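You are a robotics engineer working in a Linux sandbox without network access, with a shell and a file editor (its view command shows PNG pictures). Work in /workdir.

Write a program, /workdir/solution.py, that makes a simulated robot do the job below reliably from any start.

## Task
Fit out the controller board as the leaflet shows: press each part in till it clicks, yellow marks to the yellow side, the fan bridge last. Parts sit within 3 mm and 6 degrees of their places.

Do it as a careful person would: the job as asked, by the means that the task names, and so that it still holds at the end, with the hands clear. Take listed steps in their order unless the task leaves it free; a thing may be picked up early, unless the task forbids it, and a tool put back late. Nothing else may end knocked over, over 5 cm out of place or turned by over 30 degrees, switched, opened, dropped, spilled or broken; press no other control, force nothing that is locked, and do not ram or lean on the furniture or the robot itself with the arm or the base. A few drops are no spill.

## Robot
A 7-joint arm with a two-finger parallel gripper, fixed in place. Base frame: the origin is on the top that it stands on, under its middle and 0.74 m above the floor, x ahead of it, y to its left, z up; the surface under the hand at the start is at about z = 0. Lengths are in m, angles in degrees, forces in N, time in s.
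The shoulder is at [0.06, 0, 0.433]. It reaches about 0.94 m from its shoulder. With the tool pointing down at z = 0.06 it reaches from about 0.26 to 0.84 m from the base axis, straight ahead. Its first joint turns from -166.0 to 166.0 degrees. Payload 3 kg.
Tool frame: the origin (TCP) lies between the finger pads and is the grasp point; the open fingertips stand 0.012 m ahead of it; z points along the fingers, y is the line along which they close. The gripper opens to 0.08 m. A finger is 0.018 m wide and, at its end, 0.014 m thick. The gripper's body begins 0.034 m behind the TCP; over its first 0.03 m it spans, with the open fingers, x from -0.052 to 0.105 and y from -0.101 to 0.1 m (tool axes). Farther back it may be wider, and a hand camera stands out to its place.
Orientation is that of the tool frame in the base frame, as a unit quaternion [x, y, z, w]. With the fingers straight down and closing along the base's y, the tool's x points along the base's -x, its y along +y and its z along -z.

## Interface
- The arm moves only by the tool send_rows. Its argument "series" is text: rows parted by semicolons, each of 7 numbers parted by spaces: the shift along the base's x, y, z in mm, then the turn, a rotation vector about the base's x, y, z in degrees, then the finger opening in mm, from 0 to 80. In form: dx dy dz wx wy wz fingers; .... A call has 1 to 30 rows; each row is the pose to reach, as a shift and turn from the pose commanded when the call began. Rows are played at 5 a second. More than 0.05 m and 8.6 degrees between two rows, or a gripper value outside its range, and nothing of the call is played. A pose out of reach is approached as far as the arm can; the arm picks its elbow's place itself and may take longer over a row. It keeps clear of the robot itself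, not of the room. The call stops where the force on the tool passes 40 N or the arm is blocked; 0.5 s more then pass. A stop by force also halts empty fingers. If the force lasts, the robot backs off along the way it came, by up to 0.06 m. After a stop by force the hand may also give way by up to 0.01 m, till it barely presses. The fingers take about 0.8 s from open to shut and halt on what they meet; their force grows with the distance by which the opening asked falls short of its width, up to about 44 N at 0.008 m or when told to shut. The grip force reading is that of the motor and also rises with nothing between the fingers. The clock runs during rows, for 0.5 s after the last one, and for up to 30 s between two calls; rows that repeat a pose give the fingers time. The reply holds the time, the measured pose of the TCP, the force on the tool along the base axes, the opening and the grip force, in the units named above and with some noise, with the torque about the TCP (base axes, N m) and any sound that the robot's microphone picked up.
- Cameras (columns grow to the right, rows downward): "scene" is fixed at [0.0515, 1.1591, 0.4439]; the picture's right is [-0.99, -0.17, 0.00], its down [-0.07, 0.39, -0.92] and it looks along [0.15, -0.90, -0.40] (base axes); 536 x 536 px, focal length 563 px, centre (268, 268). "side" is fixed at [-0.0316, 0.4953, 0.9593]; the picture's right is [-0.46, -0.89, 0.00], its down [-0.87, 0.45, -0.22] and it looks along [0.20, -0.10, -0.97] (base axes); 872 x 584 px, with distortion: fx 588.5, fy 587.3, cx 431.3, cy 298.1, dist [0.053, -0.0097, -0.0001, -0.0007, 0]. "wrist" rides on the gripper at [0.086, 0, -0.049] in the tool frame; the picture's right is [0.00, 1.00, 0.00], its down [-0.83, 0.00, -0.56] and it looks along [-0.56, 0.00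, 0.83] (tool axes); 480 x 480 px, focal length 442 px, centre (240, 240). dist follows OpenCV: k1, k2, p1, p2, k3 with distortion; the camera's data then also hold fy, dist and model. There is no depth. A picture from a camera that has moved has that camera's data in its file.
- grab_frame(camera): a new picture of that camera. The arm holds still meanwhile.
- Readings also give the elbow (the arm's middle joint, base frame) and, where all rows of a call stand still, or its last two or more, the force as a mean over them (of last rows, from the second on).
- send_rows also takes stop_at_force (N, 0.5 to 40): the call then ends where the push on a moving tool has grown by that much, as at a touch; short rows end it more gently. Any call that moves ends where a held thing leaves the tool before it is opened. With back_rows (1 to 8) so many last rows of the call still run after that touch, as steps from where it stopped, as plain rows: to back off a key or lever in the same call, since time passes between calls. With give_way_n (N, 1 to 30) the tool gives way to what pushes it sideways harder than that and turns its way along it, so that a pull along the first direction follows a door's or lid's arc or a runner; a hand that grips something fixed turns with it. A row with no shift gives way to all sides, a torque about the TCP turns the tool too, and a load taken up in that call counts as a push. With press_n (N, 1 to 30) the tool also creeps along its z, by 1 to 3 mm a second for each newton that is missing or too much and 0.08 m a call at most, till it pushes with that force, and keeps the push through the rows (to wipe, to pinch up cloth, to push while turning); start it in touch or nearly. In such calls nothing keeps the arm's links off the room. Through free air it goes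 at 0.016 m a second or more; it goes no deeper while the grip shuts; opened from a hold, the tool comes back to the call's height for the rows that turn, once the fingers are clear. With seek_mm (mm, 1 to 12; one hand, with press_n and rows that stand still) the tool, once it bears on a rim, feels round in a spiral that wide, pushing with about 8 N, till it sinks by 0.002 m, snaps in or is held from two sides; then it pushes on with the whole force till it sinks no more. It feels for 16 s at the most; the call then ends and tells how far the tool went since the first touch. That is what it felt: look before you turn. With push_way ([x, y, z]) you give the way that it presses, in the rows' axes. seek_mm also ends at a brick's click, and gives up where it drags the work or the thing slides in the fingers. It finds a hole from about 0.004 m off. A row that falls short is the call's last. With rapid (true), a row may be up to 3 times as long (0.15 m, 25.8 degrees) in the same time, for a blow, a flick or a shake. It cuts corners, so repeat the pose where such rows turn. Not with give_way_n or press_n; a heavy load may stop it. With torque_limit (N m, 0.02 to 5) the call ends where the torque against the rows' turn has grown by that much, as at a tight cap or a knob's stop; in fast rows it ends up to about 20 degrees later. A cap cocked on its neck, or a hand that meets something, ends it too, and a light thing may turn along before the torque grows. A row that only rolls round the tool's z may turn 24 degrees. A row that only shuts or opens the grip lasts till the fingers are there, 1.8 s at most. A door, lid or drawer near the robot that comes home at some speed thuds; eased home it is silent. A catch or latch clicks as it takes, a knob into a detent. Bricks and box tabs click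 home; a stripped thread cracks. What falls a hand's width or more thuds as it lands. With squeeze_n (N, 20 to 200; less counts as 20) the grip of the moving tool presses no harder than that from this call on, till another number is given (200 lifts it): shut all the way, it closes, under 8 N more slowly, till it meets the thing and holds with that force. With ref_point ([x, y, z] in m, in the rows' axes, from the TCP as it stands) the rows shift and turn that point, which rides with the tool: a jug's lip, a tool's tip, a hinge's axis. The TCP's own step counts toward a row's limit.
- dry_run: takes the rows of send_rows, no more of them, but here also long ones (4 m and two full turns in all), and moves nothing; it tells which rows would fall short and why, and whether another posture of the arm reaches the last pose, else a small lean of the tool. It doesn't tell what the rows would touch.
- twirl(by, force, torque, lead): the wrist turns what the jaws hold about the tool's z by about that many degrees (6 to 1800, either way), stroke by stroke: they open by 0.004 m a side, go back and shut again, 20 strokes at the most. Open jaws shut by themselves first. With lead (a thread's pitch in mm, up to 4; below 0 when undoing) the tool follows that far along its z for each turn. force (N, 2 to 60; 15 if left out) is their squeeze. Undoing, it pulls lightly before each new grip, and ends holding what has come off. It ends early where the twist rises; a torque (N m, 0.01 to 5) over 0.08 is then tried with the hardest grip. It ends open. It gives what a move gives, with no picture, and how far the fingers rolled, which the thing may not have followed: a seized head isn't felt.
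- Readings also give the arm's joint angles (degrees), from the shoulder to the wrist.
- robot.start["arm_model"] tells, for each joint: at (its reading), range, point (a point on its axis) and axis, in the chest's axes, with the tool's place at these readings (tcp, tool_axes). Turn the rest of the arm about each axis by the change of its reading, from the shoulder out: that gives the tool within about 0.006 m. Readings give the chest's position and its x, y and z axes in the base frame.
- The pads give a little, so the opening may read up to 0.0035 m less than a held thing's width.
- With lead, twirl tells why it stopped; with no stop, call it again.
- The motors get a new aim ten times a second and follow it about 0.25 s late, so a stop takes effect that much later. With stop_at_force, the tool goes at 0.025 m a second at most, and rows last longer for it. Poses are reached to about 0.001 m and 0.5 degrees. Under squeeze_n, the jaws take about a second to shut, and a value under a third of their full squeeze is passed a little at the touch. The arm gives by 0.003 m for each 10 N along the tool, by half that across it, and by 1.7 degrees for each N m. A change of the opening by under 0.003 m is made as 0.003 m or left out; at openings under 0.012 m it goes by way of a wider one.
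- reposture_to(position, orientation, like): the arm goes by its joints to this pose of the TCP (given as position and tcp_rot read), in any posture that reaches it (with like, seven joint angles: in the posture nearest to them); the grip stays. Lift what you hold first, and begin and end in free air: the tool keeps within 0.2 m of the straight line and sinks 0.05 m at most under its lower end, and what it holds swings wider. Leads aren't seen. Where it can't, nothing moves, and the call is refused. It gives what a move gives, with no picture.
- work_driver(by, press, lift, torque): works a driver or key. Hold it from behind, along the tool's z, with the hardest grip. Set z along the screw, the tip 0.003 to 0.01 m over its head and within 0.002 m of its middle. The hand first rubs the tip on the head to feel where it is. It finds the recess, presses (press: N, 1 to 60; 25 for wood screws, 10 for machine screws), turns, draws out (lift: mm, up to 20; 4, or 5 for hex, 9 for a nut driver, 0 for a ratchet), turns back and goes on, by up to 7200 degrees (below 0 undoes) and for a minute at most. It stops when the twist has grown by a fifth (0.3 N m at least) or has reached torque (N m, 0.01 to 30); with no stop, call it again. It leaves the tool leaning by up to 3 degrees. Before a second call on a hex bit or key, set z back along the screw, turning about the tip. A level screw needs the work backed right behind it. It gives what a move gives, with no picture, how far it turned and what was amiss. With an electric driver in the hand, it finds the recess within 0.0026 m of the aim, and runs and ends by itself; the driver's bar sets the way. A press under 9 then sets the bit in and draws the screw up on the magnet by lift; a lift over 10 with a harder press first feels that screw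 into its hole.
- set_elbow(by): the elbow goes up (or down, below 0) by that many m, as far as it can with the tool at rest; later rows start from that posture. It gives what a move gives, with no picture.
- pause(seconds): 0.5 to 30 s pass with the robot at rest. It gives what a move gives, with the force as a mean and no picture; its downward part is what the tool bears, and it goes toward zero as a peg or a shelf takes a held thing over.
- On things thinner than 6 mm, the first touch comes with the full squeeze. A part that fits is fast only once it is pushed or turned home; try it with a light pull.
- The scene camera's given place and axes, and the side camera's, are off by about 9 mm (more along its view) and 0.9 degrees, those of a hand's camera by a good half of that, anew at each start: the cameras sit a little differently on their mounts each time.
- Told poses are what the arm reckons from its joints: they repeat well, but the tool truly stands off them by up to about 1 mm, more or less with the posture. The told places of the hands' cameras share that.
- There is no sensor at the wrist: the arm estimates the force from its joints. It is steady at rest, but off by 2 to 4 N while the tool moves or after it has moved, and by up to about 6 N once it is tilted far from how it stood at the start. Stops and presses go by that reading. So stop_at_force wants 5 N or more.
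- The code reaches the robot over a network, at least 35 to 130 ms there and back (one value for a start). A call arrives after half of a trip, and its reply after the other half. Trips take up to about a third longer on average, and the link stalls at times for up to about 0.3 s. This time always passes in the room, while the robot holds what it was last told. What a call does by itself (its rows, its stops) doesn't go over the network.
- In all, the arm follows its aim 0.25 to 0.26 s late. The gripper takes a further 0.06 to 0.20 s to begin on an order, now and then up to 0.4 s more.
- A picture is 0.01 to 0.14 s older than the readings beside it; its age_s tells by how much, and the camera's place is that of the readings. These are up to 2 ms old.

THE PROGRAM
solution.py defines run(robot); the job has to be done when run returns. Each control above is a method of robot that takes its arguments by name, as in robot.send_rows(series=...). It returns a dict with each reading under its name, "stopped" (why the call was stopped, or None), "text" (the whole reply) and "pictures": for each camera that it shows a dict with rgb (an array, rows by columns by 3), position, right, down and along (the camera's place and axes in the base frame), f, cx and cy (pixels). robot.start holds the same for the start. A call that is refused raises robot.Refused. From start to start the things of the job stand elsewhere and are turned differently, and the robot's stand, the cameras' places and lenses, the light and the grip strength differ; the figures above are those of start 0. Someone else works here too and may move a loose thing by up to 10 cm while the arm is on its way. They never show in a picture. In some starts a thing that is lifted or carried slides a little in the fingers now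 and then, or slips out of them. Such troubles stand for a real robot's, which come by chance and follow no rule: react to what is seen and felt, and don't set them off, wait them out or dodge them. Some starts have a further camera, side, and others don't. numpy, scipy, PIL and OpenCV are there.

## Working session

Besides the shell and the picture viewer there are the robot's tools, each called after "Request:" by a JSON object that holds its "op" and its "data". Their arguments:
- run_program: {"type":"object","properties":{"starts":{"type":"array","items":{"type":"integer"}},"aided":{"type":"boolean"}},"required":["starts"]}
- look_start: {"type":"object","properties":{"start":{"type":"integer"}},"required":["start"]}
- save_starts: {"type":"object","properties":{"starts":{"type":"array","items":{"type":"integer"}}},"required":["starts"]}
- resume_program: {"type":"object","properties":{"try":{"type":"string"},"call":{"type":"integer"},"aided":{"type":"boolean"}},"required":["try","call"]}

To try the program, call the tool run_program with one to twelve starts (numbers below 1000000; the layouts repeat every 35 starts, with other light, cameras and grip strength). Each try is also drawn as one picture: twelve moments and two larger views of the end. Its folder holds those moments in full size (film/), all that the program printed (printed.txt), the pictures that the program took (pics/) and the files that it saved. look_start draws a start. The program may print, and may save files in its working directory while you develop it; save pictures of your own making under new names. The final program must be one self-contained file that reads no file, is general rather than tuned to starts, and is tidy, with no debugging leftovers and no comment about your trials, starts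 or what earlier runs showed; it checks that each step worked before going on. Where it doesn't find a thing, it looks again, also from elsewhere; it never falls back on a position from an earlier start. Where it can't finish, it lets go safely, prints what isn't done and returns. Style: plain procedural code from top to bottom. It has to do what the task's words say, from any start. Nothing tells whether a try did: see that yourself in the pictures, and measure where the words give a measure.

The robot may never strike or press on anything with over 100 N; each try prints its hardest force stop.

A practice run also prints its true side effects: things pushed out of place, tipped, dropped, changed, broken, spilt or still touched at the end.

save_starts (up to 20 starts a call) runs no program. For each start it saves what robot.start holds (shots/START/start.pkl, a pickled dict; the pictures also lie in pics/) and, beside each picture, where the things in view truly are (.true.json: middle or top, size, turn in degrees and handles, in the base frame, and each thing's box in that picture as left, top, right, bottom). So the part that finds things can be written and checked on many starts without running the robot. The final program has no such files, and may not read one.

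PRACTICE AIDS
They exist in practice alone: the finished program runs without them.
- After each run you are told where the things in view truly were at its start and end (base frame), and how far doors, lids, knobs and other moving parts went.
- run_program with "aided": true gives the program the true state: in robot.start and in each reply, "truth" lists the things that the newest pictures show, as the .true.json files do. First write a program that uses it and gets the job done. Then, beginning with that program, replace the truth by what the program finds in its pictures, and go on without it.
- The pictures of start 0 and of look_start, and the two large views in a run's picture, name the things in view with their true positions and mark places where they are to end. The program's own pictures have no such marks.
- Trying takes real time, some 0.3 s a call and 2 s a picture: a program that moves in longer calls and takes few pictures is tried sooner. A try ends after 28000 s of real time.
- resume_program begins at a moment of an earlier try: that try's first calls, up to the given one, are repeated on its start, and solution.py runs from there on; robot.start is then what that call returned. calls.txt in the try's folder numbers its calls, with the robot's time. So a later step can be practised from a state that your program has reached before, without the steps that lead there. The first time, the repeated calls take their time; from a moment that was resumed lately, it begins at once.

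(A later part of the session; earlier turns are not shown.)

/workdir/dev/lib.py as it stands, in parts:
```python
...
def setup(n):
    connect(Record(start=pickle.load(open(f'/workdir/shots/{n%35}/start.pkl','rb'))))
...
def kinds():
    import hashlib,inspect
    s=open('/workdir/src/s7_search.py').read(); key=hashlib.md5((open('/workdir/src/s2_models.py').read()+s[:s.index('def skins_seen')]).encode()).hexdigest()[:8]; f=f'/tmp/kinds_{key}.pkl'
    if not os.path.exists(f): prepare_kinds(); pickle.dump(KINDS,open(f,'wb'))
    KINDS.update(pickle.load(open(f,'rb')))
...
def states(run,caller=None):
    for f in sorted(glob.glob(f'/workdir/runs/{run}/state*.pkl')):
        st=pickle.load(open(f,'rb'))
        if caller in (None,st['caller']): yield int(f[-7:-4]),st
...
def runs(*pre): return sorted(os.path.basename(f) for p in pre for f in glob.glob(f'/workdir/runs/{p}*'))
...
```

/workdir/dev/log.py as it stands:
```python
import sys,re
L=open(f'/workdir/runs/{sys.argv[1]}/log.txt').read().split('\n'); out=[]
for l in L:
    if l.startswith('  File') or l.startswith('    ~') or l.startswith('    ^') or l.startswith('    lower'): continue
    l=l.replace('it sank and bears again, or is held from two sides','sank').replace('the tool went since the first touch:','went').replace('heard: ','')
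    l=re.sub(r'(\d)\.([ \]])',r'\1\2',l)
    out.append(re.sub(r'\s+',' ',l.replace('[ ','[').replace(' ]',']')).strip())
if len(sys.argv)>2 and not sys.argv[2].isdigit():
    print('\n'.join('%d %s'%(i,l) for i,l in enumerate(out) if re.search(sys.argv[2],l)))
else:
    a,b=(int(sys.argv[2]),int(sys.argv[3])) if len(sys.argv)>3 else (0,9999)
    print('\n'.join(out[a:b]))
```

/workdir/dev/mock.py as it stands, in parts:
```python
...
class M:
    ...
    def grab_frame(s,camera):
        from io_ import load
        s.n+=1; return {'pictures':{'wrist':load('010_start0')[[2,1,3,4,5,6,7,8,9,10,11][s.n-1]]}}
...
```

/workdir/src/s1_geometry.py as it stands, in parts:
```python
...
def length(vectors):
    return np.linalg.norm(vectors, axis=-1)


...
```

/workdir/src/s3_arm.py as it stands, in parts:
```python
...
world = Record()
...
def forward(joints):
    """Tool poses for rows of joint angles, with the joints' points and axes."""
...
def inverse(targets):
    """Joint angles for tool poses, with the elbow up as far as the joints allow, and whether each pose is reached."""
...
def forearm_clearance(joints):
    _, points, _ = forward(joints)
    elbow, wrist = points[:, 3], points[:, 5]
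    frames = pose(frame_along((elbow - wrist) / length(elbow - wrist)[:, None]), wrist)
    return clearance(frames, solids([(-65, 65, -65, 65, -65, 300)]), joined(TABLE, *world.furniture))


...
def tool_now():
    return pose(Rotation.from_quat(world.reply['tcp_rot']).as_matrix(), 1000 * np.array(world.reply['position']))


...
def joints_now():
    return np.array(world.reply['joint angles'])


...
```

```bash
cd /workdir/dev; export OMP_NUM_THREADS=1 OPENBLAS_NUM_THREADS=1; cat > t21.py <<'E'
from lib import *
kinds()
for run in runs(*sys.argv[1:]):
    setup(int(run.split('start')[1])); S=list(states(run)); T=[];J=[]
    for i,st in S:
        world.reply=st['reply']; T.append(tool_now()); J.append(joints_now())
    world.furniture=S[-1][1]['furniture']
    T,J=np.array(T),np.array(J); P,ok=inverse(T)
    e=length(forward(P)[1][:,3]-forward(J)[1][:,3]); g=forearm_clearance(J)
    print(run,len(T),'elbow dev pct',np.percentile(e,[50,90,100]).round(),'j6<5:',(J[:,5]<5).sum(),'|j5|>90:',(abs(J[:,4])>90).sum(), 'j3>40',(abs(J[:,2])>40).sum())
    for k in np.nonzero((e>170)|(g<5))[0]: print('   ',S[k][0],S[k][1]['caller'],T[k][:3,3].round(),T[k][:3,2].round(1),'real',J[k].round(),'plan',P[k].round(),e[k].round(),g[k].round())
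E
python t21.py 027 2>&1 | cut -c1-220
```

```text
027_start1 222 elbow dev pct [ 74. 197. 369.] j6<5: 35 |j5|>90: 10 j3>40 62
    50 still_there [362.  43.  81.] [ 0.  0. -1.] real [ 67.  36. -37. 154. 100.  21. -80.] plan [  8.  26.   0. 166.  -0. -12.  -7.] 187.0 10.0
    64 look_in_hand [502. 333.  59.] [ 0.4 -0.4 -0.8] real [105.  76. -53. 115.  52.  31.  70.] plan [ 78.  53. -34. 119. -17.  21. 116.] 173.0 10.0
    68 still_there [484. 348.  83.] [ 0.4 -0.3 -0.9] real [110.  74. -55. 119.  56.  31.  60.] plan [ 76.  46. -31. 122. -26.  20. 116.] 204.0 10.0
    69 look_in_hand [500. 333.  52.] [ 0.6 -0.6 -0.5] real [101.  74. -48. 111. -11.  35. -55.] plan [ 54.  53.  -2. 106. -71.  63. -23.] 219.0 10.0
    70 look_in_hand [501. 333.  52.] [ 0.6 -0.6 -0.5] real [101.  74. -48. 111. -12.  35. -54.] plan [ 54.  53.  -2. 106. -72.  63. -23.] 217.0 10.0
    71 look_in_hand [502. 334.  52.] [ 0.6 -0.6 -0.5] real [ 99.  73. -47. 110. -14.  37. -53.] plan [ 54.  54.  -2. 105. -71.  64. -24.] 209.0 10.0
    87 look_at [503. 439.  90.] [ 0.1 -0.  -1. ] real [ 90.  60. -44. 105.  55.  36.  35.] plan [ 47.  45.  -2. 109. -15.  24.  79.] 180.0 10.0
    92 look_in_hand [502. 333.  60.] [ 0.4 -0.4 -0.8] real [108.  80. -56. 115.  57.  34.  67.] plan [ 79.  53. -34. 119. -17.  21. 116.] 191.0 10.0
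    94 look_at [502. 327. 113.] [ 0.1 -0.  -1. ] real [ 94.  54. -50. 122.  66.  34.  18.] plan [ 39.  34.  -3. 127. -19.  16.  75.] 216.0 10.0
    95 still_there [523. 313.  84.] [ 0. -0. -1.] real [ 88.  59. -50. 116.  69.  41.  38.] plan [ 35.  39.  -1. 121.  -7.  19.  86.] 217.0 10.0
    98 still_there [496. 452.  65.] [ 0.5 -0.5 -0.7] real [ 98.  74. -48.  95.   8.  43. -71.] plan [ 57.  56.  -1.  92. -54.  58. -38.] 182.0 10.0
    102 still_there [483. 351.  80.] [ 0.4 -0.5 -0.7] real [115.  86. -61. 113.  49.  44.  80.] plan [ 93.  58. -43. 116.  -7.  32. 116.] 173.0 10.0
    103 look_in_hand [502. 333.  52.] [ 0.5 -0.5 -0.7] real [ 91.  63. -42. 115. -18.  28. -55.] plan [ 50.  49.  -2. 110. -68.  51. -27.] 175.0 10.0
    104 look_in_hand [502. 333.  52.] [ 0.5 -0.5 -0.7] real [ 90.  62. -41. 115. -20.  29. -54.] plan [ 50.  49.  -2. 110. -68.  51. -27.] 172.0 10.0
    115 still_there [483. 355.  80.] [ 0.5 -0.5 -0.7] real [ 99.  63. -47. 117.  -3.  29. -68.] plan [ 52.  45.  -2. 112. -64.  51. -32.] 204.0 10.0
    122 still_there [622. 219.  58.] [ 0. -0. -1.] real [ 67.  64. -45. 104.  64.  41.  48.] plan [ 22.  47.  -1. 109.  -6.  23.  90.] 190.0 10.0
    125 still_there [637. 234.  58.] [ 0. -0. -1.] real [ 64.  64. -43. 100.  60.  41.  53.] plan [ 23.  50.  -1. 105.  -6.  25.  92.] 177.0 10.0
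    134 still_there [452. 324.  75.] [ 0.6 -0.6 -0.6] real [100.  59. -44. 122. -24.  33. -46.] plan [ 55.  44.  -2. 117. -69.  58. -22.] 184.0 10.0
    138 look_at [449. 343.  90.] [ 0.3 -0.5 -0.8] real [104.  61. -50. 120.  26.  37. -79.] plan [ 50.  39.  -1. 118. -46.  45. -31.] 232.0 10.0
    140 still_there [451. 324.  76.] [ 0.6 -0.6 -0.6] real [114.  74. -53. 123.  12.  30. -70.] plan [ 55.  44.  -2. 118. -69.  57. -21.] 280.0 10.0
    141 look_in_hand [472. 304.  57.] [ 0.4 -0.4 -0.8] real [115.  84. -56. 121.  64.  34.  66.] plan [ 88.  55. -40. 127. -11.  17. 116.] 199.0 10.0
    142 look_in_hand [472. 303.  57.] [ 0.4 -0.4 -0.8] real [115.  82. -56. 122.  63.  33.  66.] plan [ 88.  54. -40. 127. -12.  16. 116.] 195.0 10.0
    143 look_in_hand [473. 302.  57.] [ 0.4 -0.4 -0.8] real [114.  81. -55. 122.  62.  32.  66.] plan [ 87.  54. -39. 127. -13.  16. 116.] 191.0 10.0
    146 still_there [453. 324.  76.] [ 0.6 -0.6 -0.6] real [104.  63. -47. 122. -17.  32. -51.] plan [ 55.  44.  -2. 117. -69.  58. -21.] 208.0 10.0
    154 look_at [504. 440.  89.] [ 0.1 -0.1 -1. ] real [ 88.  59. -42. 105.  53.  35.  36.] plan [ 47.  45.  -2. 108. -15.  24.  79.] 172.0 10.0
    159 still_there [493. 280.  83.] [-0.  0. -1.] real [ 79.  48. -41. 124.  67.  34.  35.] plan [ 32.  36.   1. 130.   6.  15.  75.] 175.0 10.0
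    168 look_at [494. 431.  88.] [ 0.1 -0.  -1. ] real [ 93.  61. -47. 107.  60.  37.  32.] plan [ 47.  44.  -2. 112. -16.  22.  81.] 197.0 10.0
    173 look_in_hand [472. 303.  58.] [ 0.4 -0.4 -0.8] real [116.  84. -57. 122.  69.  36.  61.] plan [ 85.  52. -38. 127. -15.  16. 116.] 221.0 10.0
    175 look_at [478. 285. 112.] [ 0.   0.1 -1. ] real [  83.   42.  -43.  129.   76.   32. -101.] plan [ 30.  30.   5. 136.  20.   9. -65.] 171.0 10.0
    176 still_there [454. 323.  80.] [ 0.5 -0.5 -0.7] real [111.  69. -52. 125.  27.  27. -88.] plan [ 50.  40.  -2. 121. -65.  46. -28.] 277.0 10.0
    180 look_at [372.  -0.  78.] [-0.3  0.5 -0.8] real [ 51.  47. -51. 145.  77.  68. -10.] plan [ -9.  28.   1. 148.  47.  36.   7.] 207.0 10.0
    181 look_at [346.  44.  90.] [ 0.1 -0.1 -1. ] real [ 93.  46. -49. 158. 107.  27.   3.] plan [ 27.  26.  -6. 169.  19. -17.  63.] 241.0 10.0
    182 still_there [362.  20.  68.] [-0.3  0.5 -0.8] real [  50.   49.  -49.  144.   78.   73. -192.] plan [  -8.   30.    1.  147.   49.   40. -176.] 212.0 10.0
    183 look_in_hand [472. 304.  55.] [ 0.6 -0.5 -0.6] real [118.  86. -55. 121.  40.  31. -91.] plan [ 51.  46.  -2. 117. -73.  53. -21.] 341.0 10.0
    184 look_in_hand [471. 304.  55.] [ 0.5 -0.6 -0.6] real [116.  85. -54. 121.  37.  31. -89.] plan [ 51.  46.  -2. 117. -71.  53. -22.] 333.0 10.0
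    185 look_in_hand [471. 304.  55.] [ 0.6 -0.5 -0.6] real [116.  84. -54. 121.  35.  30. -88.] plan [ 51.  46.  -2. 117. -72.  53. -21.] 327.0 10.0
    205 look_at [286.  50.  91.] [-0.  -0.1 -1. ] real [118.  59. -55. 166. 108.  47.  58.] plan [ 17.  26.  16. 171.  52. -17.  81.] 369.0 10.0
    206 still_there [283.  15.  62.] [ 0.   0.8 -0.5] real [ 40.  60. -48. 154.  98. 100. -15.] plan [-27.  36.   1. 155.  74.  52. -12.] 281.0 10.0
    212 still_there [338. 102.  70.] [-0.  -0.7 -0.7] real [ 91.  46. -41. 150.   5.  31. -42.] plan [ 35.  32.  -1. 146. -51.  46.  -3.] 205.0 10.0
027_start11 216 elbow dev pct [ 63. 185. 323.] j6<5: 30 |j5|>90: 6 j3>40 46
    51 look_at [ 256. -575.   79.] [-0.  -0.1 -1. ] real [-28.  57. -40. 109.  63.  30.  -9.] plan [-69.  44.  -2. 114.  -9.  14.  38.] 171.0 10.0
    52 still_there [ 256. -582.   58.] [-0.  -0.1 -1. ] real [-28.  63. -42. 105.  64.  35.  10.] plan [-70.  48.  -2. 110. -10.  18.  56.] 181.0 10.0
    55 still_there [ 452. -424.   61.] [-0.6 -0.6 -0.5] real [  8.  70. -44. 105. -16.  42. -53.] plan [-32.  54.  -2. 100. -65.  64. -28.] 177.0 10.0
    59 still_there [ 312. -450.   83.] [ 0.  -0.1 -1. ] real [ -4.  56. -49. 124.  78.  37.  24.] plan [-60.  36.  -1. 131.  -4.  10.  77.] 225.0 10.0
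    60 look_at [ 429. -399.   75.] [ 0.1 -0.6 -0.8] real [  94.  -48. -144.  124. -123.   40.  -48.] plan [ -14.   51.  -20.  132.   30.  -24. -154.] 273.0 10.0
    61 look_at [ 437. -433.   89.] [-0.  -0.1 -1. ] real [  86.  -54. -136.  115.  -76.   41.  101.] plan [-46.  40.  -3. 121. -17.  15.  68.] 184.0 10.0
    115 still_there [ 325. -385.   78.] [-0.6 -0.5 -0.6] real [ 12.  58. -47. 131. -15.  27. -50.] plan [-40.  40.  -2. 126. -70.  54. -17.] 217.0 10.0
    119 still_there [ 304. -390.   84.] [-0. -0. -1.] real [ -7.  44. -41. 134.  71.  28.  33.] plan [-58.  32.  -0. 140.  -1.   8.  83.] 181.0 10.0
    126 look_at [ 476. -427.   76.] [-0.5 -0.2 -0.8] real [  5.  70. -49.  96.  25.  55. -68.] plan [-38.  52.  -1.  95. -34.  58. -34.] 187.0 10.0
    127 look_at [ 429. -436.   89.] [ 0.1 -0.1 -1. ] real [ -6.  51. -39. 117.  72.  29. -58.] plan [-51.  39.   1. 124.   4.   9. -13.] 170.0 10.0
    128 still_there [ 457. -421.   61.] [-0.6 -0.6 -0.5] real [ 17.  80. -52. 102.   8.  45. -66.] plan [-32.  55.  -1.  98. -61.  66. -29.] 229.0 10.0
    129 look_in_hand [ 302. -402.   57.] [-0.4 -0.4 -0.8] real [ 26.  82. -54. 129.  77.  31.  52.] plan [ -5.  52. -41. 136. -16.   7. 116.] 220.0 10.0
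    130 look_at [ 286. -454.   99.] [ 0.1  0.6 -0.8] real [-23.  61. -52. 105.  60.  83.  -6.] plan [-69.  42.   0. 109.  19.  61.  17.] 188.0 10.0
    131 look_at [ 286. -407.  112.] [ 0.1 -0.  -1. ] real [  -7.   41.  -45.  136.   83.   31. -102.] plan [-69.  28.   9. 143.  20.   4. -61.] 191.0 10.0
    132 still_there [ 283. -424.   84.] [-0.  0. -1.] real [ -14.   45.  -40.  130.   65.   31. -152.] plan [ -62.   33.   -0.  136.   -0.   13. -108.] 174.0 10.0
    134 look_at [ 438. -433.   89.] [-0.  -0.1 -1. ] real [ 10.  65. -54. 114.  75.  40.  10.] plan [-46.  40.  -3. 120. -18.  16.  69.] 246.0 10.0
    135 still_there [ 457. -422.   60.] [-0.6 -0.6 -0.5] real [ 17.  80. -53. 103.   7.  44. -67.] plan [-32.  55.  -1.  98. -62.  66. -29.] 231.0 10.0
    136 look_in_hand [ 302. -402.   58.] [-0.4 -0.4 -0.8] real [ 25.  81. -54. 129.  76.  30.  52.] plan [ -6.  51. -41. 136. -17.   7. 116.] 219.0 10.0
    137 look_at [ 287. -454.   99.] [ 0.1  0.6 -0.8] real [-23.  61. -51. 105.  59.  83.  -5.] plan [-69.  42.   0. 109.  19.  61.  18.] 185.0 10.0
    138 look_at [ 287. -407.  113.] [ 0.1 -0.  -1. ] real [  -7.   41.  -46.  136.   82.   31. -102.] plan [-68.  27.   9. 143.  20.   4. -61.] 190.0 10.0
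    141 look_at [ 447. -441.   90.] [-0.  -0.1 -1. ] real [  7.  64. -52. 112.  72.  40.  11.] plan [-46.  41.  -3. 118. -17.  17.  67.] 234.0 10.0
    142 still_there [ 464. -430.   62.] [-0.6 -0.6 -0.5] real [ 14.  79. -51. 100.   3.  45. -65.] plan [-32.  56.  -1.  96. -62.  66. -30.] 215.0 10.0
    143 look_in_hand [ 303. -402.   58.] [-0.4 -0.4 -0.8] real [ 24.  80. -53. 129.  76.  30.  52.] plan [ -6.  51. -40. 136. -16.   7. 116.] 215.0 10.0
    144 look_at [ 287. -453.   99.] [ 0.1  0.6 -0.8] real [-23.  60. -51. 105.  59.  83.  -6.] plan [-69.  42.   0. 109.  19.  61.  17.] 184.0 10.0
    145 look_at [ 287. -408.  112.] [ 0.1 -0.  -1. ] real [  -8.   40.  -44.  136.   81.   30. -101.] plan [-68.  28.   8. 143.  19.   4. -59.] 185.0 10.0
    146 still_there [ 324. -381.   76.] [-0.6 -0.6 -0.6] real [ 28.  76. -53. 132.  23.  27. -81.] plan [-39.  40.  -2. 126. -73.  56. -20.] 323.0 10.0
    147 look_in_hand [ 303. -401.   55.] [-0.4 -0.4 -0.8] real [ 27.  83. -53. 129.  75.  29.  56.] plan [ -1.  55. -43. 136. -13.   7. 116.] 206.0 10.0
    148 look_in_hand [ 303. -401.   55.] [-0.4 -0.4 -0.8] real [ 27.  83. -53. 129.  72.  29.  58.] plan [  0.  55. -43. 136. -11.   8. 116.] 199.0 10.0
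    149 look_in_hand [ 302. -401.   56.] [-0.4 -0.4 -0.8] real [ 26.  82. -53. 129.  72.  28.  57.] plan [ -0.  55. -43. 136. -13.   8. 116.] 196.0 10.0
    150 look_at [ 303. -453.   99.] [-0.1  0.6 -0.8] real [-22.  61. -49. 101.  50.  82. -15.] plan [-65.  44.   0. 104.  10.  65.   9.] 173.0 10.0
    152 still_there [ 325. -382.   78.] [-0.6 -0.5 -0.7] real [ 24.  71. -52. 132.  22.  24. -81.] plan [-41.  39.  -2. 127. -72.  51. -20.] 304.0 10.0
    153 look_in_hand [ 304. -401.   52.] [-0.5 -0.5 -0.7] real [ 28.  85. -52. 129.  66.  27.  65.] plan [  6.  60. -45. 135.  -7.  10. 116.] 175.0 10.0
    154 look_in_hand [ 304. -400.   52.] [-0.5 -0.5 -0.7] real [ 28.  84. -52. 129.  65.  26.  65.] plan [  6.  60. -45. 135.  -7.  10. 116.] 170.0 10.0
    169 look_at [  57. -214.   92.] [-0.1  0.1 -1. ] real [-20.  32. -36. 165. 103.  17.  63.] plan [-96.  27.  25. 171.  62. -18.  88.] 204.0 10.0
    201 look_at [  92. -318.   67.] [-0.6  0.5 -0.7] real [-26.  48. -38. 136.  12.  50. -37.] plan [-73.  36.  -1. 135. -29.  55.  -6.] 178.0 10.0
    202 still_there [  66. -305.   68.] [-0.5  0.6 -0.7] real [-30.  48. -39. 137.  18.  53. -36.] plan [-79.  36.  -0. 137. -24.  55.  -4.] 184.0 10.0
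027_start16 232 elbow dev pct [ 33.  99. 311.] j6<5: 18 |j5|>90: 8 j3>40 11
    53 look_at [497. 221.  84.] [ 0.2  0.3 -0.9] real [ -12.   45.   22.  126. -102.   -2. -136.] plan [   4.   39.   11.  139.  -36.  -14. -192.] 67.0 -13.0
    196 look_at [279. 158.  81.] [ 0.5 -0.2 -0.8] real [  16.   26.   24.  162. -120.   45.   -1.] plan [ 103.   49.  -24.  170.   30.  -30. -100.] 311.0 10.0
027_start26 206 elbow dev pct [ 60. 172. 291.] j6<5: 32 |j5|>90: 9 j3>40 43
    55 look_in_hand [518. 245.  60.] [-0.4  0.4 -0.8] real [ -22.   57.   40.  117.  -12.   36. -116.] plan [  20.   44.    1.  114.   43.   45. -151.] 174.0 10.0
    56 look_in_hand [519. 244.  60.] [-0.4  0.4 -0.8] real [ -23.   57.   40.  117.  -12.   37. -116.] plan [  20.   44.    1.  114.   43.   46. -151.] 175.0 10.0
    57 look_in_hand [519. 245.  61.] [-0.4  0.4 -0.8] real [ -23.   57.   40.  117.  -12.   36. -116.] plan [  20.   44.    1.  115.   43.   45. -151.] 176.0 10.0
    60 still_there [529. 232.  84.] [-0.4  0.3 -0.9] real [ -31.   58.   47.  118.  -25.   39. -106.] plan [  19.   40.    1.  117.   39.   44. -148.] 206.0 10.0
    63 still_there [529. 232.  83.] [-0.4  0.4 -0.8] real [ -37.   66.   52.  116.  -34.   44. -102.] plan [  18.   41.    1.  115.   41.   47. -150.] 245.0 10.0
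    67 still_there [503. 251.  83.] [-0.2  0.5 -0.8] real [-42.  68.  53. 125. -46.  29. -78.] plan [  22.   38.    2.  123.   60.   38. -149.] 291.0 10.0
    97 look_in_hand [500. 264.  54.] [ 0.6 -0.6 -0.5] real [ 93.  65. -44. 121. -35.  30. -38.] plan [ 49.  49.  -2. 116. -79.  60. -17.] 194.0 10.0
    100 still_there [482. 280.  79.] [ 0.5 -0.5 -0.7] real [ 92.  54. -45. 129. -32.  17. -49.] plan [ 45.  39.  -2. 124. -79.  45. -24.] 184.0 10.0
    107 look_in_hand [502. 263.  58.] [ 0.6 -0.6 -0.5] real [ 94.  65. -46. 122. -30.  26. -43.] plan [ 47.  47.  -2. 117. -79.  57. -18.] 205.0 10.0
    108 look_in_hand [501. 262.  57.] [ 0.6 -0.6 -0.5] real [ 94.  65. -46. 122. -31.  27. -42.] plan [ 48.  47.  -2. 117. -79.  57. -18.] 202.0 10.0
    117 look_at [504. 368.  90.] [ 0.1 -0.1 -1. ] real [ 86.  53. -41. 116.  56.  28.  28.] plan [ 42.  40.  -3. 120. -18.  17.  78.] 175.0 10.0
    154 look_at [490. 404.  77.] [ 0.3 -0.5 -0.8] real [ 97.  68. -49. 102.  25.  46. -76.] plan [ 51.  49.  -1. 101. -41.  51. -37.] 202.0 10.0
    156 still_there [492. 386.  62.] [ 0.6 -0.6 -0.5] real [108.  82. -54. 104.  12.  42. -71.] plan [ 57.  55.  -1. 100. -64.  64. -29.] 247.0 10.0
    157 look_in_hand [472. 231.  60.] [ 0.4 -0.4 -0.8] real [113.  81. -54. 129.  77.  30.  49.] plan [ 83.  51. -41. 136. -19.   6. 116.] 218.0 10.0
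    158 look_in_hand [472. 232.  59.] [ 0.4 -0.4 -0.8] real [113.  80. -53. 129.  77.  29.  50.] plan [ 83.  51. -41. 136. -17.   6. 116.] 212.0 10.0
    159 look_at [524. 224. 100.] [-0.6  0.  -0.8] real [ 66.  61. -50. 102.  54.  83. -11.] plan [ 22.  44.   0. 105.  14.  64.  13.] 177.0 10.0
    161 still_there [494. 211.  84.] [-0.  0. -1.] real [ 85.  54. -50. 129.  79.  40.  18.] plan [ 26.  33.   0. 136.   2.  10.  68.] 231.0 10.0
    164 still_there [493. 385.  62.] [ 0.6 -0.6 -0.5] real [107.  80. -53. 104.   8.  41. -68.] plan [ 57.  55.  -1. 100. -64.  64. -29.] 239.0 10.0
    165 look_in_hand [472. 232.  60.] [ 0.4 -0.4 -0.8] real [112.  79. -53. 129.  76.  27.  50.] plan [ 83.  51. -41. 136. -18.   6. 116.] 206.0 10.0
    166 look_in_hand [473. 232.  60.] [ 0.4 -0.4 -0.8] real [111.  78. -52. 129.  75.  27.  50.] plan [ 83.  51. -41. 136. -18.   6. 116.] 202.0 10.0
    167 look_at [525. 225. 100.] [-0.6 -0.  -0.8] real [ 64.  60. -48. 101.  52.  82. -10.] plan [ 22.  44.   0. 105.  13.  64.  13.] 170.0 10.0
< truncated lines 103-110 >
....  67. -48. 124. -10.  22. -59.] plan [-43.  46.  -2. 118. -76.  52. -21.] 230.0 10.0
    127 look_in_hand [ 339. -437.   57.] [-0.6 -0.6 -0.6] real [  8.  67. -48. 124. -11.  22. -58.] plan [-43.  46.  -2. 117. -76.  52. -21.] 229.0 10.0
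    128 look_in_hand [ 339. -436.   56.] [-0.6 -0.5 -0.6] real [  7.  67. -47. 123. -12.  22. -58.] plan [-43.  46.  -2. 117. -76.  52. -22.] 226.0 10.0
    145 look_in_hand [ 339. -436.   55.] [-0.5 -0.6 -0.6] real [ -1.  59. -42. 122. -34.  25. -42.] plan [-43.  46.  -2. 117. -76.  51. -21.] 174.0 10.0
    146 look_in_hand [ 340. -436.   56.] [-0.5 -0.6 -0.6] real [ -1.  59. -42. 122. -34.  26. -42.] plan [-43.  46.  -2. 118. -76.  52. -21.] 174.0 10.0
    147 look_in_hand [ 340. -436.   55.] [-0.6 -0.6 -0.6] real [ -2.  59. -42. 122. -35.  26. -42.] plan [-43.  46.  -2. 117. -76.  52. -21.] 172.0 10.0
    166 look_at [ 178. -246.   93.] [-0.5  0.2 -0.8] real [  2.  35. -43. 155.  21.  32. -43.] plan [-57.  23.  -1. 154. -35.  36.  -4.] 176.0 10.0
    167 look_at [ 200. -253.   68.] [-0.8  0.3 -0.5] real [  1.  54. -38. 133.  13.  63. -35.] plan [-47.  41.  -0. 132. -25.  66.  -4.] 196.0 10.0
    168 still_there [ 132. -235.   84.] [ 0.2  0.2 -1. ] real [-12.  33. -45. 161.  94.  38. -15.] plan [-102.   25.   31.  165.   62.    0.    1.] 228.0 10.0
    169 look_at [ 113. -269.   94.] [ 0.3  0.5 -0.8] real [-26.  39. -50. 150.  64.  60. -18.] plan [-86.  23.   1. 154.  32.  37.   4.] 183.0 10.0
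    170 look_at [ 146. -230.  106.] [-0.1 -0.  -1. ] real [ 15.  36. -48. 164.  97.  23.  52.] plan [-53.  20.   4. 171.  52. -10.  80.] 194.0 10.0
    173 still_there [ 125. -359.   67.] [-0.7  0.1 -0.7] real [ -4.  59. -47. 138.  24.  38. -61.] plan [-66.  36.  -1. 136. -49.  50. -10.] 264.0 10.0
    184 still_there [  67. -337.   69.] [ 0.6  0.2 -0.8] real [-162.   49.   43.  149.  -15.   22. -121.] plan [-101.   31.    1.  144.   61.   40. -173.] 234.0 10.0
027_start3 209 elbow dev pct [ 28. 124. 266.] j6<5: 49 |j5|>90: 1 j3>40 22
    56 still_there [430. -63.  70.] [-0.2  0.6 -0.8] real [ -76.   50.   44.  140.  -20.   34. -122.] plan [ -20.   33.    1.  137.   45.   43. -168.] 218.0 10.0
    128 look_in_hand [506. 198.  54.] [ 0.6 -0.6 -0.5] real [100.  74. -51. 128. -26.  20. -41.] plan [ 44.  47.  -3. 123. -87.  61. -12.] 265.0 10.0
    131 still_there [493. 215.  77.] [ 0.5 -0.5 -0.7] real [ 92.  58. -49. 134. -30.  14. -48.] plan [ 40.  38.  -2. 128. -83.  47. -19.] 216.0 10.0
    135 still_there [512. 193.  78.] [ 0.5 -0.5 -0.7] real [ 95.  65. -51. 134.  -2.  11. -70.] plan [ 36.  39.  -2. 127. -84.  46. -20.] 264.0 10.0
    139 still_there [491. 218.  81.] [ 0.5 -0.4 -0.8] real [114.  83. -55. 130.  71.  26.  56.] plan [ 92.  56. -48. 137. -13.   7. 116.] 186.0 10.0
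    140 look_in_hand [507. 198.  54.] [ 0.5 -0.5 -0.7] real [ 95.  69. -49. 133.  -2.   7. -69.] plan [ 38.  42.  -3. 125. -88.  45. -17.] 266.0 10.0
    165 look_in_hand [523. 181.  61.] [-0.3  0.3 -0.9] real [ -27.   51.   38.  124.  -27.   30. -106.] plan [  16.   40.    2.  123.   35.   32. -149.] 171.0 10.0
    180 still_there [521. 198.  83.] [-0.4  0.5 -0.8] real [ -30.   52.   42.  122.   -3.   35. -120.] plan [  14.   40.    1.  119.   47.   47. -153.] 172.0 10.0
    195 still_there [426.  -6.  71.] [-0.5  0.1 -0.9] real [ -66.   57.   52.  133.  -53.   59. -134.] plan [  -3.   32.    0.  137.    8.   41. -177.] 254.0 10.0
027_start32 210 elbow dev pct [ 35.  94. 186.] j6<5: 22 |j5|>90: 1 j3>40 5
    198 look_in_hand [276. 306.  50.] [-0.3 -0.5 -0.8] real [   8.   52.   41.  128.  -47.   59. -151.] plan [  56.   38.   -0.  131.   -3.   44. -181.] 186.0 10.0
    199 look_at [228. 299.  86.] [ 0.6  0.  -0.8] real [  66.   25.    0.  151. -109.   33.   -6.] plan [ 103.   44.   -9.  153.   69.  -30. -148.] 177.0 10.0
027_start4 202 elbow dev pct [ 37. 133. 238.] j6<5: 36 |j5|>90: 9 j3>40 9
    17 look_at [241. 300.  86.] [ 0.6  0.  -0.8] real [  67.   25.   -2.  150. -110.   31.   -7.] plan [ 103.   44.  -10.  153.   66.  -29. -147.] 174.0 10.0
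    26 still_there [308. 293.  70.] [-0.5  0.1 -0.9] real [ -14.   49.   44.  141.  -33.   29. -112.] plan [  43.   32.    2.  140.   43.   33. -165.] 219.0 10.0
    39 look_at [183. 357.  86.] [ 0.5  0.2 -0.8] real [  75.   26.   -0.  147. -117.   30.  -10.] plan [ 116.   44.  -16.  154.   50.  -30. -141.] 182.0 10.0
    123 still_there [302. 294.  68.] [-0.6  0.2 -0.8] real [ -18.   52.   45.  140.  -24.   32. -117.] plan [  41.   33.    1.  137.   48.   41. -167.] 231.0 10.0
    127 look_at [186. 541. 113.] [-0.1  0.1 -1. ] real [ 29.  48.  41. 122. -59.  26.  -7.] plan [ 74.  34.   3. 127.  17.  14. -59.] 171.0 10.0
    129 look_in_hand [194. 548.  55.] [-0.6  0.  -0.8] real [  18.   72.   50.  106.  -30.   44. -103.] plan [  67.   50.    1.  104.   44.   50. -147.] 227.0 10.0
    130 look_in_hand [193. 547.  56.] [-0.6  0.  -0.8] real [  18.   72.   50.  106.  -30.   44. -103.] plan [  68.   49.    1.  105.   44.   50. -148.] 228.0 10.0
    131 look_in_hand [192. 548.  55.] [-0.6 -0.  -0.8] real [  18.   72.   50.  106.  -30.   44. -103.] plan [  68.   49.    1.  105.   44.   50. -147.] 226.0 10.0
    135 look_in_hand [193. 548.  56.] [-0.6 -0.  -0.8] real [  23.   66.   45.  107.  -18.   42. -109.] plan [  68.   49.    1.  104.   44.   50. -147.] 194.0 10.0
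    148 still_there [302. 304.  69.] [-0.5  0.1 -0.8] real [ -11.   48.   42.  140.  -18.   29. -120.] plan [  43.   33.    1.  137.   47.   39. -166.] 204.0 10.0
    156 still_there [302. 294.  69.] [-0.5  0.1 -0.8] real [ -18.   52.   46.  140.  -30.   31. -112.] plan [  42.   32.    1.  138.   47.   38. -166.] 238.0 10.0
    194 look_at [241. 275.  84.] [ 0.6  0.  -0.8] real [  56.   25.    7.  154. -115.   36.   -4.] plan [ 107.   45.  -15.  159.   54.  -30. -133.] 214.0 10.0
027_start5 203 elbow dev pct [ 59. 160. 302.] j6<5: 36 |j5|>90: 2 j3>40 34
    43 still_there [487. 463.  63.] [ 0.6 -0.6 -0.5] real [100.  81. -50.  86.   3.  55. -64.] plan [ 61.  63.  -1.  83. -56.  72. -35.] 173.0 10.0
    48 look_in_hand [447. 203.  63.] [ 0. -0. -1.] real [ 89.  54. -47. 134.  86.  36. -74.] plan [ 28.  34.  -0. 143.  -0.   3. -17.] 240.0 10.0
    83 still_there [484. 354.  79.] [ 0.5 -0.5 -0.7] real [ 95.  60. -44. 116. -14.  32. -58.] plan [ 52.  46.  -2. 111. -64.  53. -30.] 179.0 10.0
    89 look_at [504. 440.  89.] [ 0.1 -0.  -1. ] real [ 90.  61. -45. 105.  56.  37.  35.] plan [ 47.  45.  -2. 109. -16.  24.  80.] 184.0 10.0
    97 look_in_hand [502. 332.  58.] [ 0.4 -0.4 -0.8] real [107.  80. -55. 115.  56.  34.  68.] plan [ 78.  53. -34. 119. -17.  21. 116.] 189.0 10.0
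    98 look_in_hand [502. 332.  57.] [ 0.4 -0.4 -0.8] real [106.  79. -55. 115.  56.  32.  68.] plan [ 79.  53. -34. 119. -17.  20. 116.] 183.0 10.0
    101 still_there [525. 310.  84.] [-0.  0. -1.] real [ 81.  55. -45. 115.  65.  42.  37.] plan [ 33.  39.   0. 120.   3.  21.  75.] 189.0 10.0
    104 still_there [492. 455.  60.] [ 0.6 -0.6 -0.5] real [100.  80. -49.  89.  -0.  52. -62.] plan [ 60.  62.  -1.  85. -59.  69. -34.] 176.0 10.0
    105 look_in_hand [502. 333.  57.] [ 0.4 -0.4 -0.8] real [110.  84. -58. 114.  61.  37.  66.] plan [ 79.  53. -34. 119. -16.  21. 116.] 206.0 10.0
    106 look_in_hand [502. 332.  57.] [ 0.4 -0.4 -0.8] real [109.  82. -57. 114.  60.  36.  66.] plan [ 79.  53. -35. 119. -16.  20. 116.] 198.0 10.0
    110 look_in_hand [471. 302.  54.] [ 0.6 -0.6 -0.5] real [114.  83. -53. 120.  14.  32. -70.] plan [ 54.  50.  -2. 114. -73.  62. -19.] 302.0 10.0
    113 still_there [455. 325.  78.] [ 0.5 -0.6 -0.7] real [105.  64. -49. 122.   0.  32. -66.] plan [ 53.  43.  -1. 117. -64.  55. -26.] 228.0 10.0
    117 still_there [453. 325.  74.] [ 0.6 -0.6 -0.5] real [111.  72. -51. 120.   2.  36. -62.] plan [ 56.  46.  -1. 115. -66.  62. -22.] 253.0 10.0
    123 look_at [505. 439.  89.] [ 0.1 -0.  -1. ] real [ 90.  60. -44. 105.  56.  36.  35.] plan [ 46.  45.  -2. 108. -15.  24.  79.] 180.0 10.0
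    128 still_there [496. 279.  84.] [-0.  0. -1.] real [ 83.  52. -45. 123.  71.  40.  30.] plan [ 31.  36.   1. 129.   8.  16.  69.] 195.0 10.0
    137 still_there [493. 280.  83.] [-0.  0. -1.] real [ 81.  50. -43. 123.  68.  38.  36.] plan [ 32.  36.   1. 129.   8.  16.  74.] 182.0 10.0
    144 still_there [493. 281.  83.] [-0.  0. -1.] real [ 85.  52. -46. 123.  70.  37.  35.] plan [ 33.  36.   0. 130.   1.  15.  79.] 200.0 10.0
    147 still_there [493. 455.  60.] [ 0.6 -0.6 -0.5] real [100.  80. -49.  89.  -0.  51. -63.] plan [ 60.  62.  -1.  85. -59.  69. -34.] 176.0 10.0
    151 still_there [473. 305.  84.] [-0.1  0.1 -1. ] real [ 83.  48. -42. 124.  73.  39.  44.] plan [ 33.  35.   4. 130.  19.  15.  77.] 178.0 10.0
027_start6 151 elbow dev pct [ 46. 166. 287.] j6<5: 23 |j5|>90: 8 j3>40 24
    70 still_there [549. -41.  78.] [-0.  -0.8 -0.7] real [ 58.  58. -46. 127. -15.  28. -54.] plan [  9.  41.  -1. 122. -68.  53. -23.] 202.0 10.0
    90 still_there [670.  26.  61.] [ 0.  -0.8 -0.5] real [ 57.  77. -48.  93.  -2.  50. -61.] plan [ 17.  60.  -1.  89. -59.  69. -33.] 179.0 10.0
    91 look_in_hand [549. -70.  58.] [-0.  -0.5 -0.8] real [ 72.  81. -55. 125.  68.  34.  62.] plan [ 42.  51. -38. 130. -13.  14. 116.] 210.0 10.0
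    92 look_in_hand [548. -70.  57.] [-0.  -0.5 -0.8] real [ 71.  80. -55. 125.  67.  33.  62.] plan [ 41.  51. -38. 130. -13.  14. 116.] 205.0 10.0
    93 look_in_hand [548. -69.  58.] [-0.  -0.5 -0.8] real [ 70.  79. -54. 125.  65.  32.  63.] plan [ 42.  51. -38. 130. -12.  14. 116.] 198.0 10.0
    96 still_there [549. -40.  76.] [-0.  -0.8 -0.6] real [ 72.  73. -53. 125.  14.  32. -72.] plan [ 11.  43.  -1. 120. -68.  58. -21.] 287.0 10.0
    97 look_in_hand [548. -70.  57.] [-0.  -0.6 -0.8] real [ 74.  83. -56. 124.  66.  34.  65.] plan [ 46.  54. -41. 130. -10.  15. 116.] 203.0 10.0
    98 look_in_hand [547. -69.  57.] [-0.  -0.6 -0.8] real [ 73.  82. -55. 124.  65.  34.  65.] plan [ 46.  54. -40. 130. -11.  16. 116.] 199.0 10.0
    99 look_in_hand [548. -69.  56.] [ 0.  -0.6 -0.8] real [ 72.  82. -55. 125.  64.  32.  66.] plan [ 46.  54. -41. 130. -10.  15. 116.] 191.0 10.0
    102 still_there [549. -39.  76.] [-0.  -0.8 -0.6] real [ 72.  73. -53. 125.  14.  31. -71.] plan [ 11.  43.  -1. 120. -68.  58. -21.] 287.0 10.0
    103 look_in_hand [547. -70.  57.] [ 0.  -0.6 -0.8] real [ 74.  83. -56. 125.  67.  34.  64.] plan [ 46.  54. -41. 130. -10.  15. 116.] 204.0 10.0
    104 look_in_hand [548. -69.  58.] [ 0.  -0.6 -0.8] real [ 73.  82. -55. 125.  66.  33.  65.] plan [ 46.  54. -41. 130. -10.  15. 116.] 199.0 10.0
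    105 look_in_hand [548. -69.  57.] [ 0.  -0.6 -0.8] real [ 72.  81. -55. 125.  64.  32.  66.] plan [ 46.  54. -41. 130. -10.  15. 116.] 192.0 10.0
    140 still_there [ 278. -116.   70.] [-0.4 -0.2 -0.9] real [-18.  46.  12. 134. 135. -33.  13.] plan [ 39.  39. -36. 160.  43.  19. 116.] 205.0 10.0
    141 look_at [ 250. -155.   88.] [ 0.1  0.3 -0.9] real [-100.   52.   54.  146.  117.  -29.  -70.] plan [-38.  20.   3. 163.  71.  18.  -7.] 240.0 10.0
027_start7 185 elbow dev pct [ 34. 111. 268.] j6<5: 45 |j5|>90: 1 j3>40 13
    61 still_there [ 253. -381.   76.] [-0.6 -0.6 -0.6] real [ 16.  64. -51. 142. -23.  13. -46.] plan [-45.  37.  -2. 135. -86.  53. -10.] 268.0 10.0
    69 still_there [ 385. -422.   61.] [-0.6 -0.6 -0.5] real [  8.  66. -44. 116. -20.  35. -49.] plan [-36.  49.  -2. 111. -69.  61. -23.] 193.0 10.0
    83 still_there [ 252. -387.   74.] [-0.6 -0.6 -0.5] real [  8.  58. -48. 138. -48.  22. -27.] plan [-44.  39.  -2. 134. -86.  56.  -9.] 213.0 10.0
027_start9 197 elbow dev pct [ 46. 177. 543.] j6<5: 31 |j5|>90: 10 j3>40 29
    66 still_there [459. 350.  62.] [ 0.6 -0.6 -0.5] real [103.  67. -45. 115. -15.  37. -52.] plan [ 57.  50.  -2. 110. -67.  62. -23.] 201.0 10.0
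    86 still_there [458. 350.  62.] [ 0.6 -0.6 -0.5] real [ 98.  64. -42. 114. -24.  39. -45.] plan [ 57.  50.  -2. 110. -67.  62. -22.] 175.0 10.0
    87 look_in_hand [484. 209.  59.] [-0.4  0.4 -0.8] real [ 148.  -57. -137.  125.  -20.   33. -113.] plan [  18.   40.    2.  123.   45.   42. -157.] 207.0 10.0
    93 still_there [460. 351.  62.] [ 0.6 -0.6 -0.5] real [ 99.  65. -43. 113. -20.  40. -47.] plan [ 57.  50.  -2. 109. -65.  63. -23.] 180.0 10.0
    94 look_in_hand [485. 209.  58.] [-0.4  0.4 -0.8] real [ 148.  -57. -137.  125.  -20.   33. -113.] plan [  18.   40.    2.  123.   46.   42. -156.] 205.0 10.0
    95 look_in_hand [485. 208.  59.] [-0.4  0.4 -0.8] real [ 146.  -59. -135.  125.  -24.   34. -110.] plan [  18.   40.    2.  123.   46.   42. -157.] 220.0 10.0
    96 look_in_hand [485. 209.  58.] [-0.4  0.4 -0.8] real [ 145.  -60. -135.  124.  -26.   35. -109.] plan [  18.   41.    2.  123.   45.   42. -156.] 223.0 10.0
    103 still_there [449. 246.  79.] [ 0.5 -0.5 -0.7] real [ 92.  50. -44. 135. -41.  19. -39.] plan [ 45.  36.  -2. 131. -79.  45. -19.] 173.0 10.0
    107 still_there [602. 279.  70.] [ 0.4 -0.2 -0.9] real [ 79.  65. -42. 112.  49.  14.  39.] plan [ 39.  47. -12. 111. -59.  17. 116.] 192.0 10.0
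    108 look_in_hand [437. 196.  54.] [ 0.6 -0.6 -0.5] real [109.  71. -48. 137. -21.  21. -40.] plan [ 50.  44.  -3. 130. -84.  61.  -6.] 278.0 10.0
    123 look_in_hand [454. 179.  58.] [-0.4  0.4 -0.8] real [ 147.  -52. -140.  132.  -15.   29. -119.] plan [  16.   38.    2.  130.   48.   39. -162.] 195.0 10.0
    129 still_there [457. 351.  61.] [ 0.6 -0.6 -0.5] real [106.  70. -47. 115.  -8.  37. -55.] plan [ 58.  50.  -2. 110. -67.  62. -23.] 218.0 10.0
    143 still_there [457. 351.  61.] [ 0.6 -0.6 -0.5] real [106.  70. -48. 115.  -8.  36. -56.] plan [ 57.  50.  -2. 110. -66.  62. -23.] 219.0 10.0
    152 still_there [458. 349.  61.] [ 0.6 -0.6 -0.5] real [107.  71. -48. 115.  -5.  36. -58.] plan [ 57.  50.  -2. 110. -66.  62. -23.] 226.0 10.0
    158 still_there [457. 350.  61.] [ 0.6 -0.6 -0.5] real [100.  65. -43. 114. -20.  38. -48.] plan [ 57.  50.  -2. 110. -66.  62. -23.] 185.0 10.0
    162 look_at [375. -15.  84.] [-0.3 -0.5 -0.8] real [ 65.  41. -43. 152.  16.  26. -53.] plan [  6.  26.  -1. 149. -49.  37.  -8.] 198.0 10.0
    169 look_in_hand [362. -11.  64.] [ 0.4  0.8 -0.4] real [ 21.  55. -40. 151. 110. 101.  -4.] plan [-113.   77.   38.  157.  -17.   10.   57.] 543.0 10.0
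    170 look_at [347. -39.  88.] [ 0.3  0.5 -0.8] real [ 47.  40. -54. 161. 113.  65.  10.] plan [-20.  22.   3. 158. 105.  33.  -1.] 202.0 10.0
    171 look_at [362.   6. 101.] [ 0.1 -0.1 -1. ] real [ 85.  44. -51. 157. 104.  26.  -3.] plan [ 20.  23.  -7. 168.  23. -14.  52.] 228.0 10.0
    172 still_there [368.  -3.  78.] [-0. -0. -1.] real [  73.   45.  -49.  154.  102.   33. -129.] plan [ -1.  27.  -0. 165.   0. -11. -60.] 258.0 10.0
    179 look_at [362.  -3.  72.] [-0.4 -0.6 -0.7] real [ 68.  47. -41. 145.   7.  39. -41.] plan [ 14.  33.  -1. 143. -43.  50.  -5.] 201.0 10.0
    182 look_at [396.   2.  72.] [ 0.3 -0.5 -0.8] real [  35.   32.  -25.  149. -111.   21.    6.] plan [ 68.  51. -34. 161.  23. -20. -98.] 180.0 10.0
```

```bash
cd /workdir; python dev/log.py 027_start32 604 626 | cut -c1-200; grep -n grab_frame runs/027_start32/calls.txt | sed -n '175,179p'; python dev/log.py 027_start4 540 550 | cut -c1-200; grep -n reposture runs/027_start4/calls.txt runs/027_start32/calls.txt
```

```text
> in row 10: sank went [0.0002, -0.0015, -0.0065] | snap [-1 -3 5]
sought to [1.3 0.5 -1.1] of 6.0 clicks 1 width 18.9
seen relay (150.7 126.6 20.5) tilt 132 merit 285.0 0.28 [p170 t196]
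plan relay lay w23 o33 c11.8 pick +9 place +51 at (238.9 104.1 19.8) tilt 90 t=2265 [p170 t198]
check moved [1.9 -0.7 -0.9] 1.0 [-134 203 151 11 43] [0.03 0.24 0.18 0.1 0.12] [p171 t198]
grip 22.1 of 23.0 room 17.6 off [0.1 -0.2 -0.2]
> in row 13: the force on the tool changed by as much as was asked [0 0 4]
seen relay (239.2 103.7 19.9) tilt 90 merit 506.0 0.3 [p173 t199]
plan relay stand w23 o33 c7.0 pick +57 place -33 at (270.0 94.0 19.2) tilt 0 t=2299 [p173 t201]
> in row 17: the arm was blocked (forearm on something outside) [-1 -2 2]
seen relay (239.8 103.9 19.9) tilt 90 merit 478.0 0.34 [p175 t201]
plan relay stand w23 o33 c7.3 pick -36 place +54 at (258.0 82.0 19.2) tilt 0 t=2324 [p175 t203]
check moved [0.9 0.5 0.6] 0.0 [522 515 319 326 240] [0.45 0.45 0.18 0.24 0.2] [p176 t203]
grip 22.1 of 23.0 room 3.2 off [0.1 -0.4 -0]
> in row 23: the arm was blocked (forearm on something outside) [0 0 2]
! reposed None [p176 t204]
in hand [0 0 0] [0.1 -0 -0] q 0.15 [p177 t204]
> in row 8: the force on the tool changed by as much as was asked [-0 1 3]
seen relay (258.4 82.1 19.3) tilt 0 merit 400.0 0.24 [p179 t205]
plan relay seat w23 o33 c2.5 pick +0 place +0 at (18.0 -10.0 34.6) tilt 0 t=2358 [p179 t207]
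check moved [-1.4 -0.9 -0.2] 1.0 [534 842 532 531 842] [0.14 0.4 0.17 0.16 0.38] [p180 t207]
grip 22.5 of 23.0 room 9.6 off [-0.2 0.4 0.6]
1562:1562 2321.6 s grab_frame
1564:1564 2324.3 s grab_frame
1566:1566 2330.8 s grab_frame
1575:1575 2346.7 s grab_frame
1581:1581 2355.2 s grab_frame
> in row 8: the force on the tool changed by as much as was asked [2 0 3]
dipped 3.0 to 5.9
> in row 10: the force on the tool changed by as much as was asked [0 -1 4]
dipped -3.0 to 5.5
sought to [-0.3 -3.4 7.8] of 6.6 clicks 0 width 17.9
! replan back [p159 t198]
> in row 23: the arm was blocked (forearm on something outside) [2 2 0]
! reposed the force on the tool passed its limit at 54 N (the readings are from after the stop); the commanded pose is now the measured one [p159 t198]
> in row 22: the force on the tool changed by as much as was asked [1 -1 -0]
seen blue fuse (39.0 3.9 28.1) tilt 91 merit 245.0 0.45 [p161 t198]
runs/027_start4/calls.txt:1157:1157 1849.1 s reposture_to
runs/027_start4/calls.txt:1385:1385 2159.8 s reposture_to
runs/027_start32/calls.txt:1574:1574 2346.7 s reposture_to
```

```bash
cd /workdir; cat > solution.py <<'E'
import pickle
def run(robot):
    s=robot.start
    print({k:s[k] for k in ('position','tcp_rot','joint angles','elbow','stopped')})
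    for c in ('scene','side'):
        try: robot.grab_frame(camera=c)
        except Exception as e: print(c,e)
    r=robot.set_elbow(by=0.3); print(r['text'])
E
```

```text
(no output)
```

Request:
{"op": "resume_program", "data": {"try": "027_start32", "call": 1573, "aided": true}}

```text
start 32: the program ran to its end; ended at 2346 s after 3 calls; force stops 0; side effects: bed relay is still touched; picture: runs/030_start32/film.png
truly, at the start (base frame, m): blue stepper driver middle [0.091, 0.558, 0.019], turned -7.0 degrees; blue stepper driver middle [0.237, 0.799, 0.019], turned 113.0 degrees; blue stepper driver middle [0.096, 0.747, 0.019], turned 52.0 degrees; red stepper driver middle [0.099, 0.67, 0.019], turned 65.0 degrees; red blade fuse middle [0.331, 0.593, 0.003], turned -178.0 degrees; blue blade fuse middle [0.208, 0.699, 0.015], turned -55.0 degrees; grey relay middle [0.315, 0.369, 0.018], turned 119.0 degrees; silver radio module middle [0.271, 0.265, 0.02], turned -80.0 degrees; green terminal plug middle [0.231, 0.267, 0.019], turned 132.0 degrees; green terminal plug middle [0.23, 0.332, 0.019], turned -61.0 degrees; purple memory stick middle [0.165, 0.258, 0.031], turned -90.0 degrees; orange fan bridge middle [0.284, 0.705, 0.03], turned -90.0 degrees
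truly, at the end (base frame, m): blue stepper driver middle [0.221, 0.5, 0.04], turned -89.0 degrees; blue stepper driver middle [0.221, 0.54, 0.04], turned -90.0 degrees; blue stepper driver middle [0.221, 0.58, 0.04], turned -90.0 degrees; red stepper driver middle [0.221, 0.46, 0.04], turned -89.0 degrees; red blade fuse middle [0.101, 0.67, 0.015], turned -90.0 degrees; blue blade fuse middle [0.196, 0.547, 0.029], turned 98.0 degrees; grey relay middle [0.254, 0.164, 0.035], turned -111.0 degrees; silver radio module middle [0.179, 0.452, 0.037], turned -90.0 degrees; green terminal plug middle [0.231, 0.267, 0.019], turned 132.0 degrees; green terminal plug middle [0.23, 0.332, 0.019], turned -61.0 degrees; purple memory stick middle [0.165, 0.258, 0.031], turned -90.0 degrees; orange fan bridge middle [0.282, 0.705, 0.03], turned -90.0 degrees; controller board middle [0.189, 0.52, 0.029], turned -90.0 degrees; controller kit board middle [0.199, 0.52, 0.011], turned -90.0 degrees; leaflet middle [0.494, 0.547, 0.133], turned -95.0 degrees
{'position': [0.2597, 0.16, 0.0492], 'tcp_rot': [0.162, 0.921, 0.113, -0.336], 'joint angles': [-15.8, 39.6, 30.1, 154.9, 20.2, 23.2, 12.7], 'elbow': [0.3179, -0.03, 0.631], 'stopped': 'stopped in row 23: the arm was blocked (forearm on something outside); the commanded pose is now the measured one'}
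time_s: 2345.6
position: [0.2597, 0.1602, 0.0492]
tcp_rot: [0.162, 0.921, 0.113, -0.336]
ft_force: [-0.1, -0.1, 1.5]
torque: [0.06, -0.14, -0.09]
gripper_width: 0.0221
grip_force: 32.0
joint angles: [1.8, 35.2, 19.4, 152.9, 42.1, 29.0, -2.7]
elbow: [0.3049, 0.035, 0.6461]
out of reach, approached as far as the arm can: row 1
chest position: [-0.0, -0.0001, 0.4331]
chest axes: [[1.0, 0.0001, 0.0], [-0.0001, 1.0, 0.0], [0.0, 0.0, 1.0]]
hardest press of base, trunk or arm so far: 53 N
stops so far: 2
```

```bash
cd /workdir; ls runs/030_start32/pics runs/030_start32/film; cd dev; export OMP_NUM_THREADS=1; python - <<'E'
from lib import *
setup(32)
J=np.array([[-15.8, 39.6, 30.1, 154.9, 20.2, 23.2, 12.7]])
F,P,A=forward(J); print(P[0].round()); print(F[0].round(2))
E
```

```text
runs/030_start32/film:
00_0s.png
01_100s.png
02_148s.png
03_252s.png
04_405s.png
05_633s.png
06_869s.png
07_1187s.png
08_1462s.png
09_1798s.png
10_2105s.png
11_2346s.png

runs/030_start32/pics:
1638_scene.json
1638_scene.png
1639_side.json
1639_side.png
[[ 60.  -0. 433.]
 [ 60.  -0. 433.]
 [254. -55. 677.]
 [318. -30. 631.]
 [311.  96. 259.]
 [311.  96. 259.]
 [318. 128. 125.]]
[[ -0.72   0.37  -0.58 259.76]
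 [  0.22   0.92   0.32 159.86]
 [  0.66   0.1   -0.75  49.76]
 [  0.     0.     0.     1.  ]]
```

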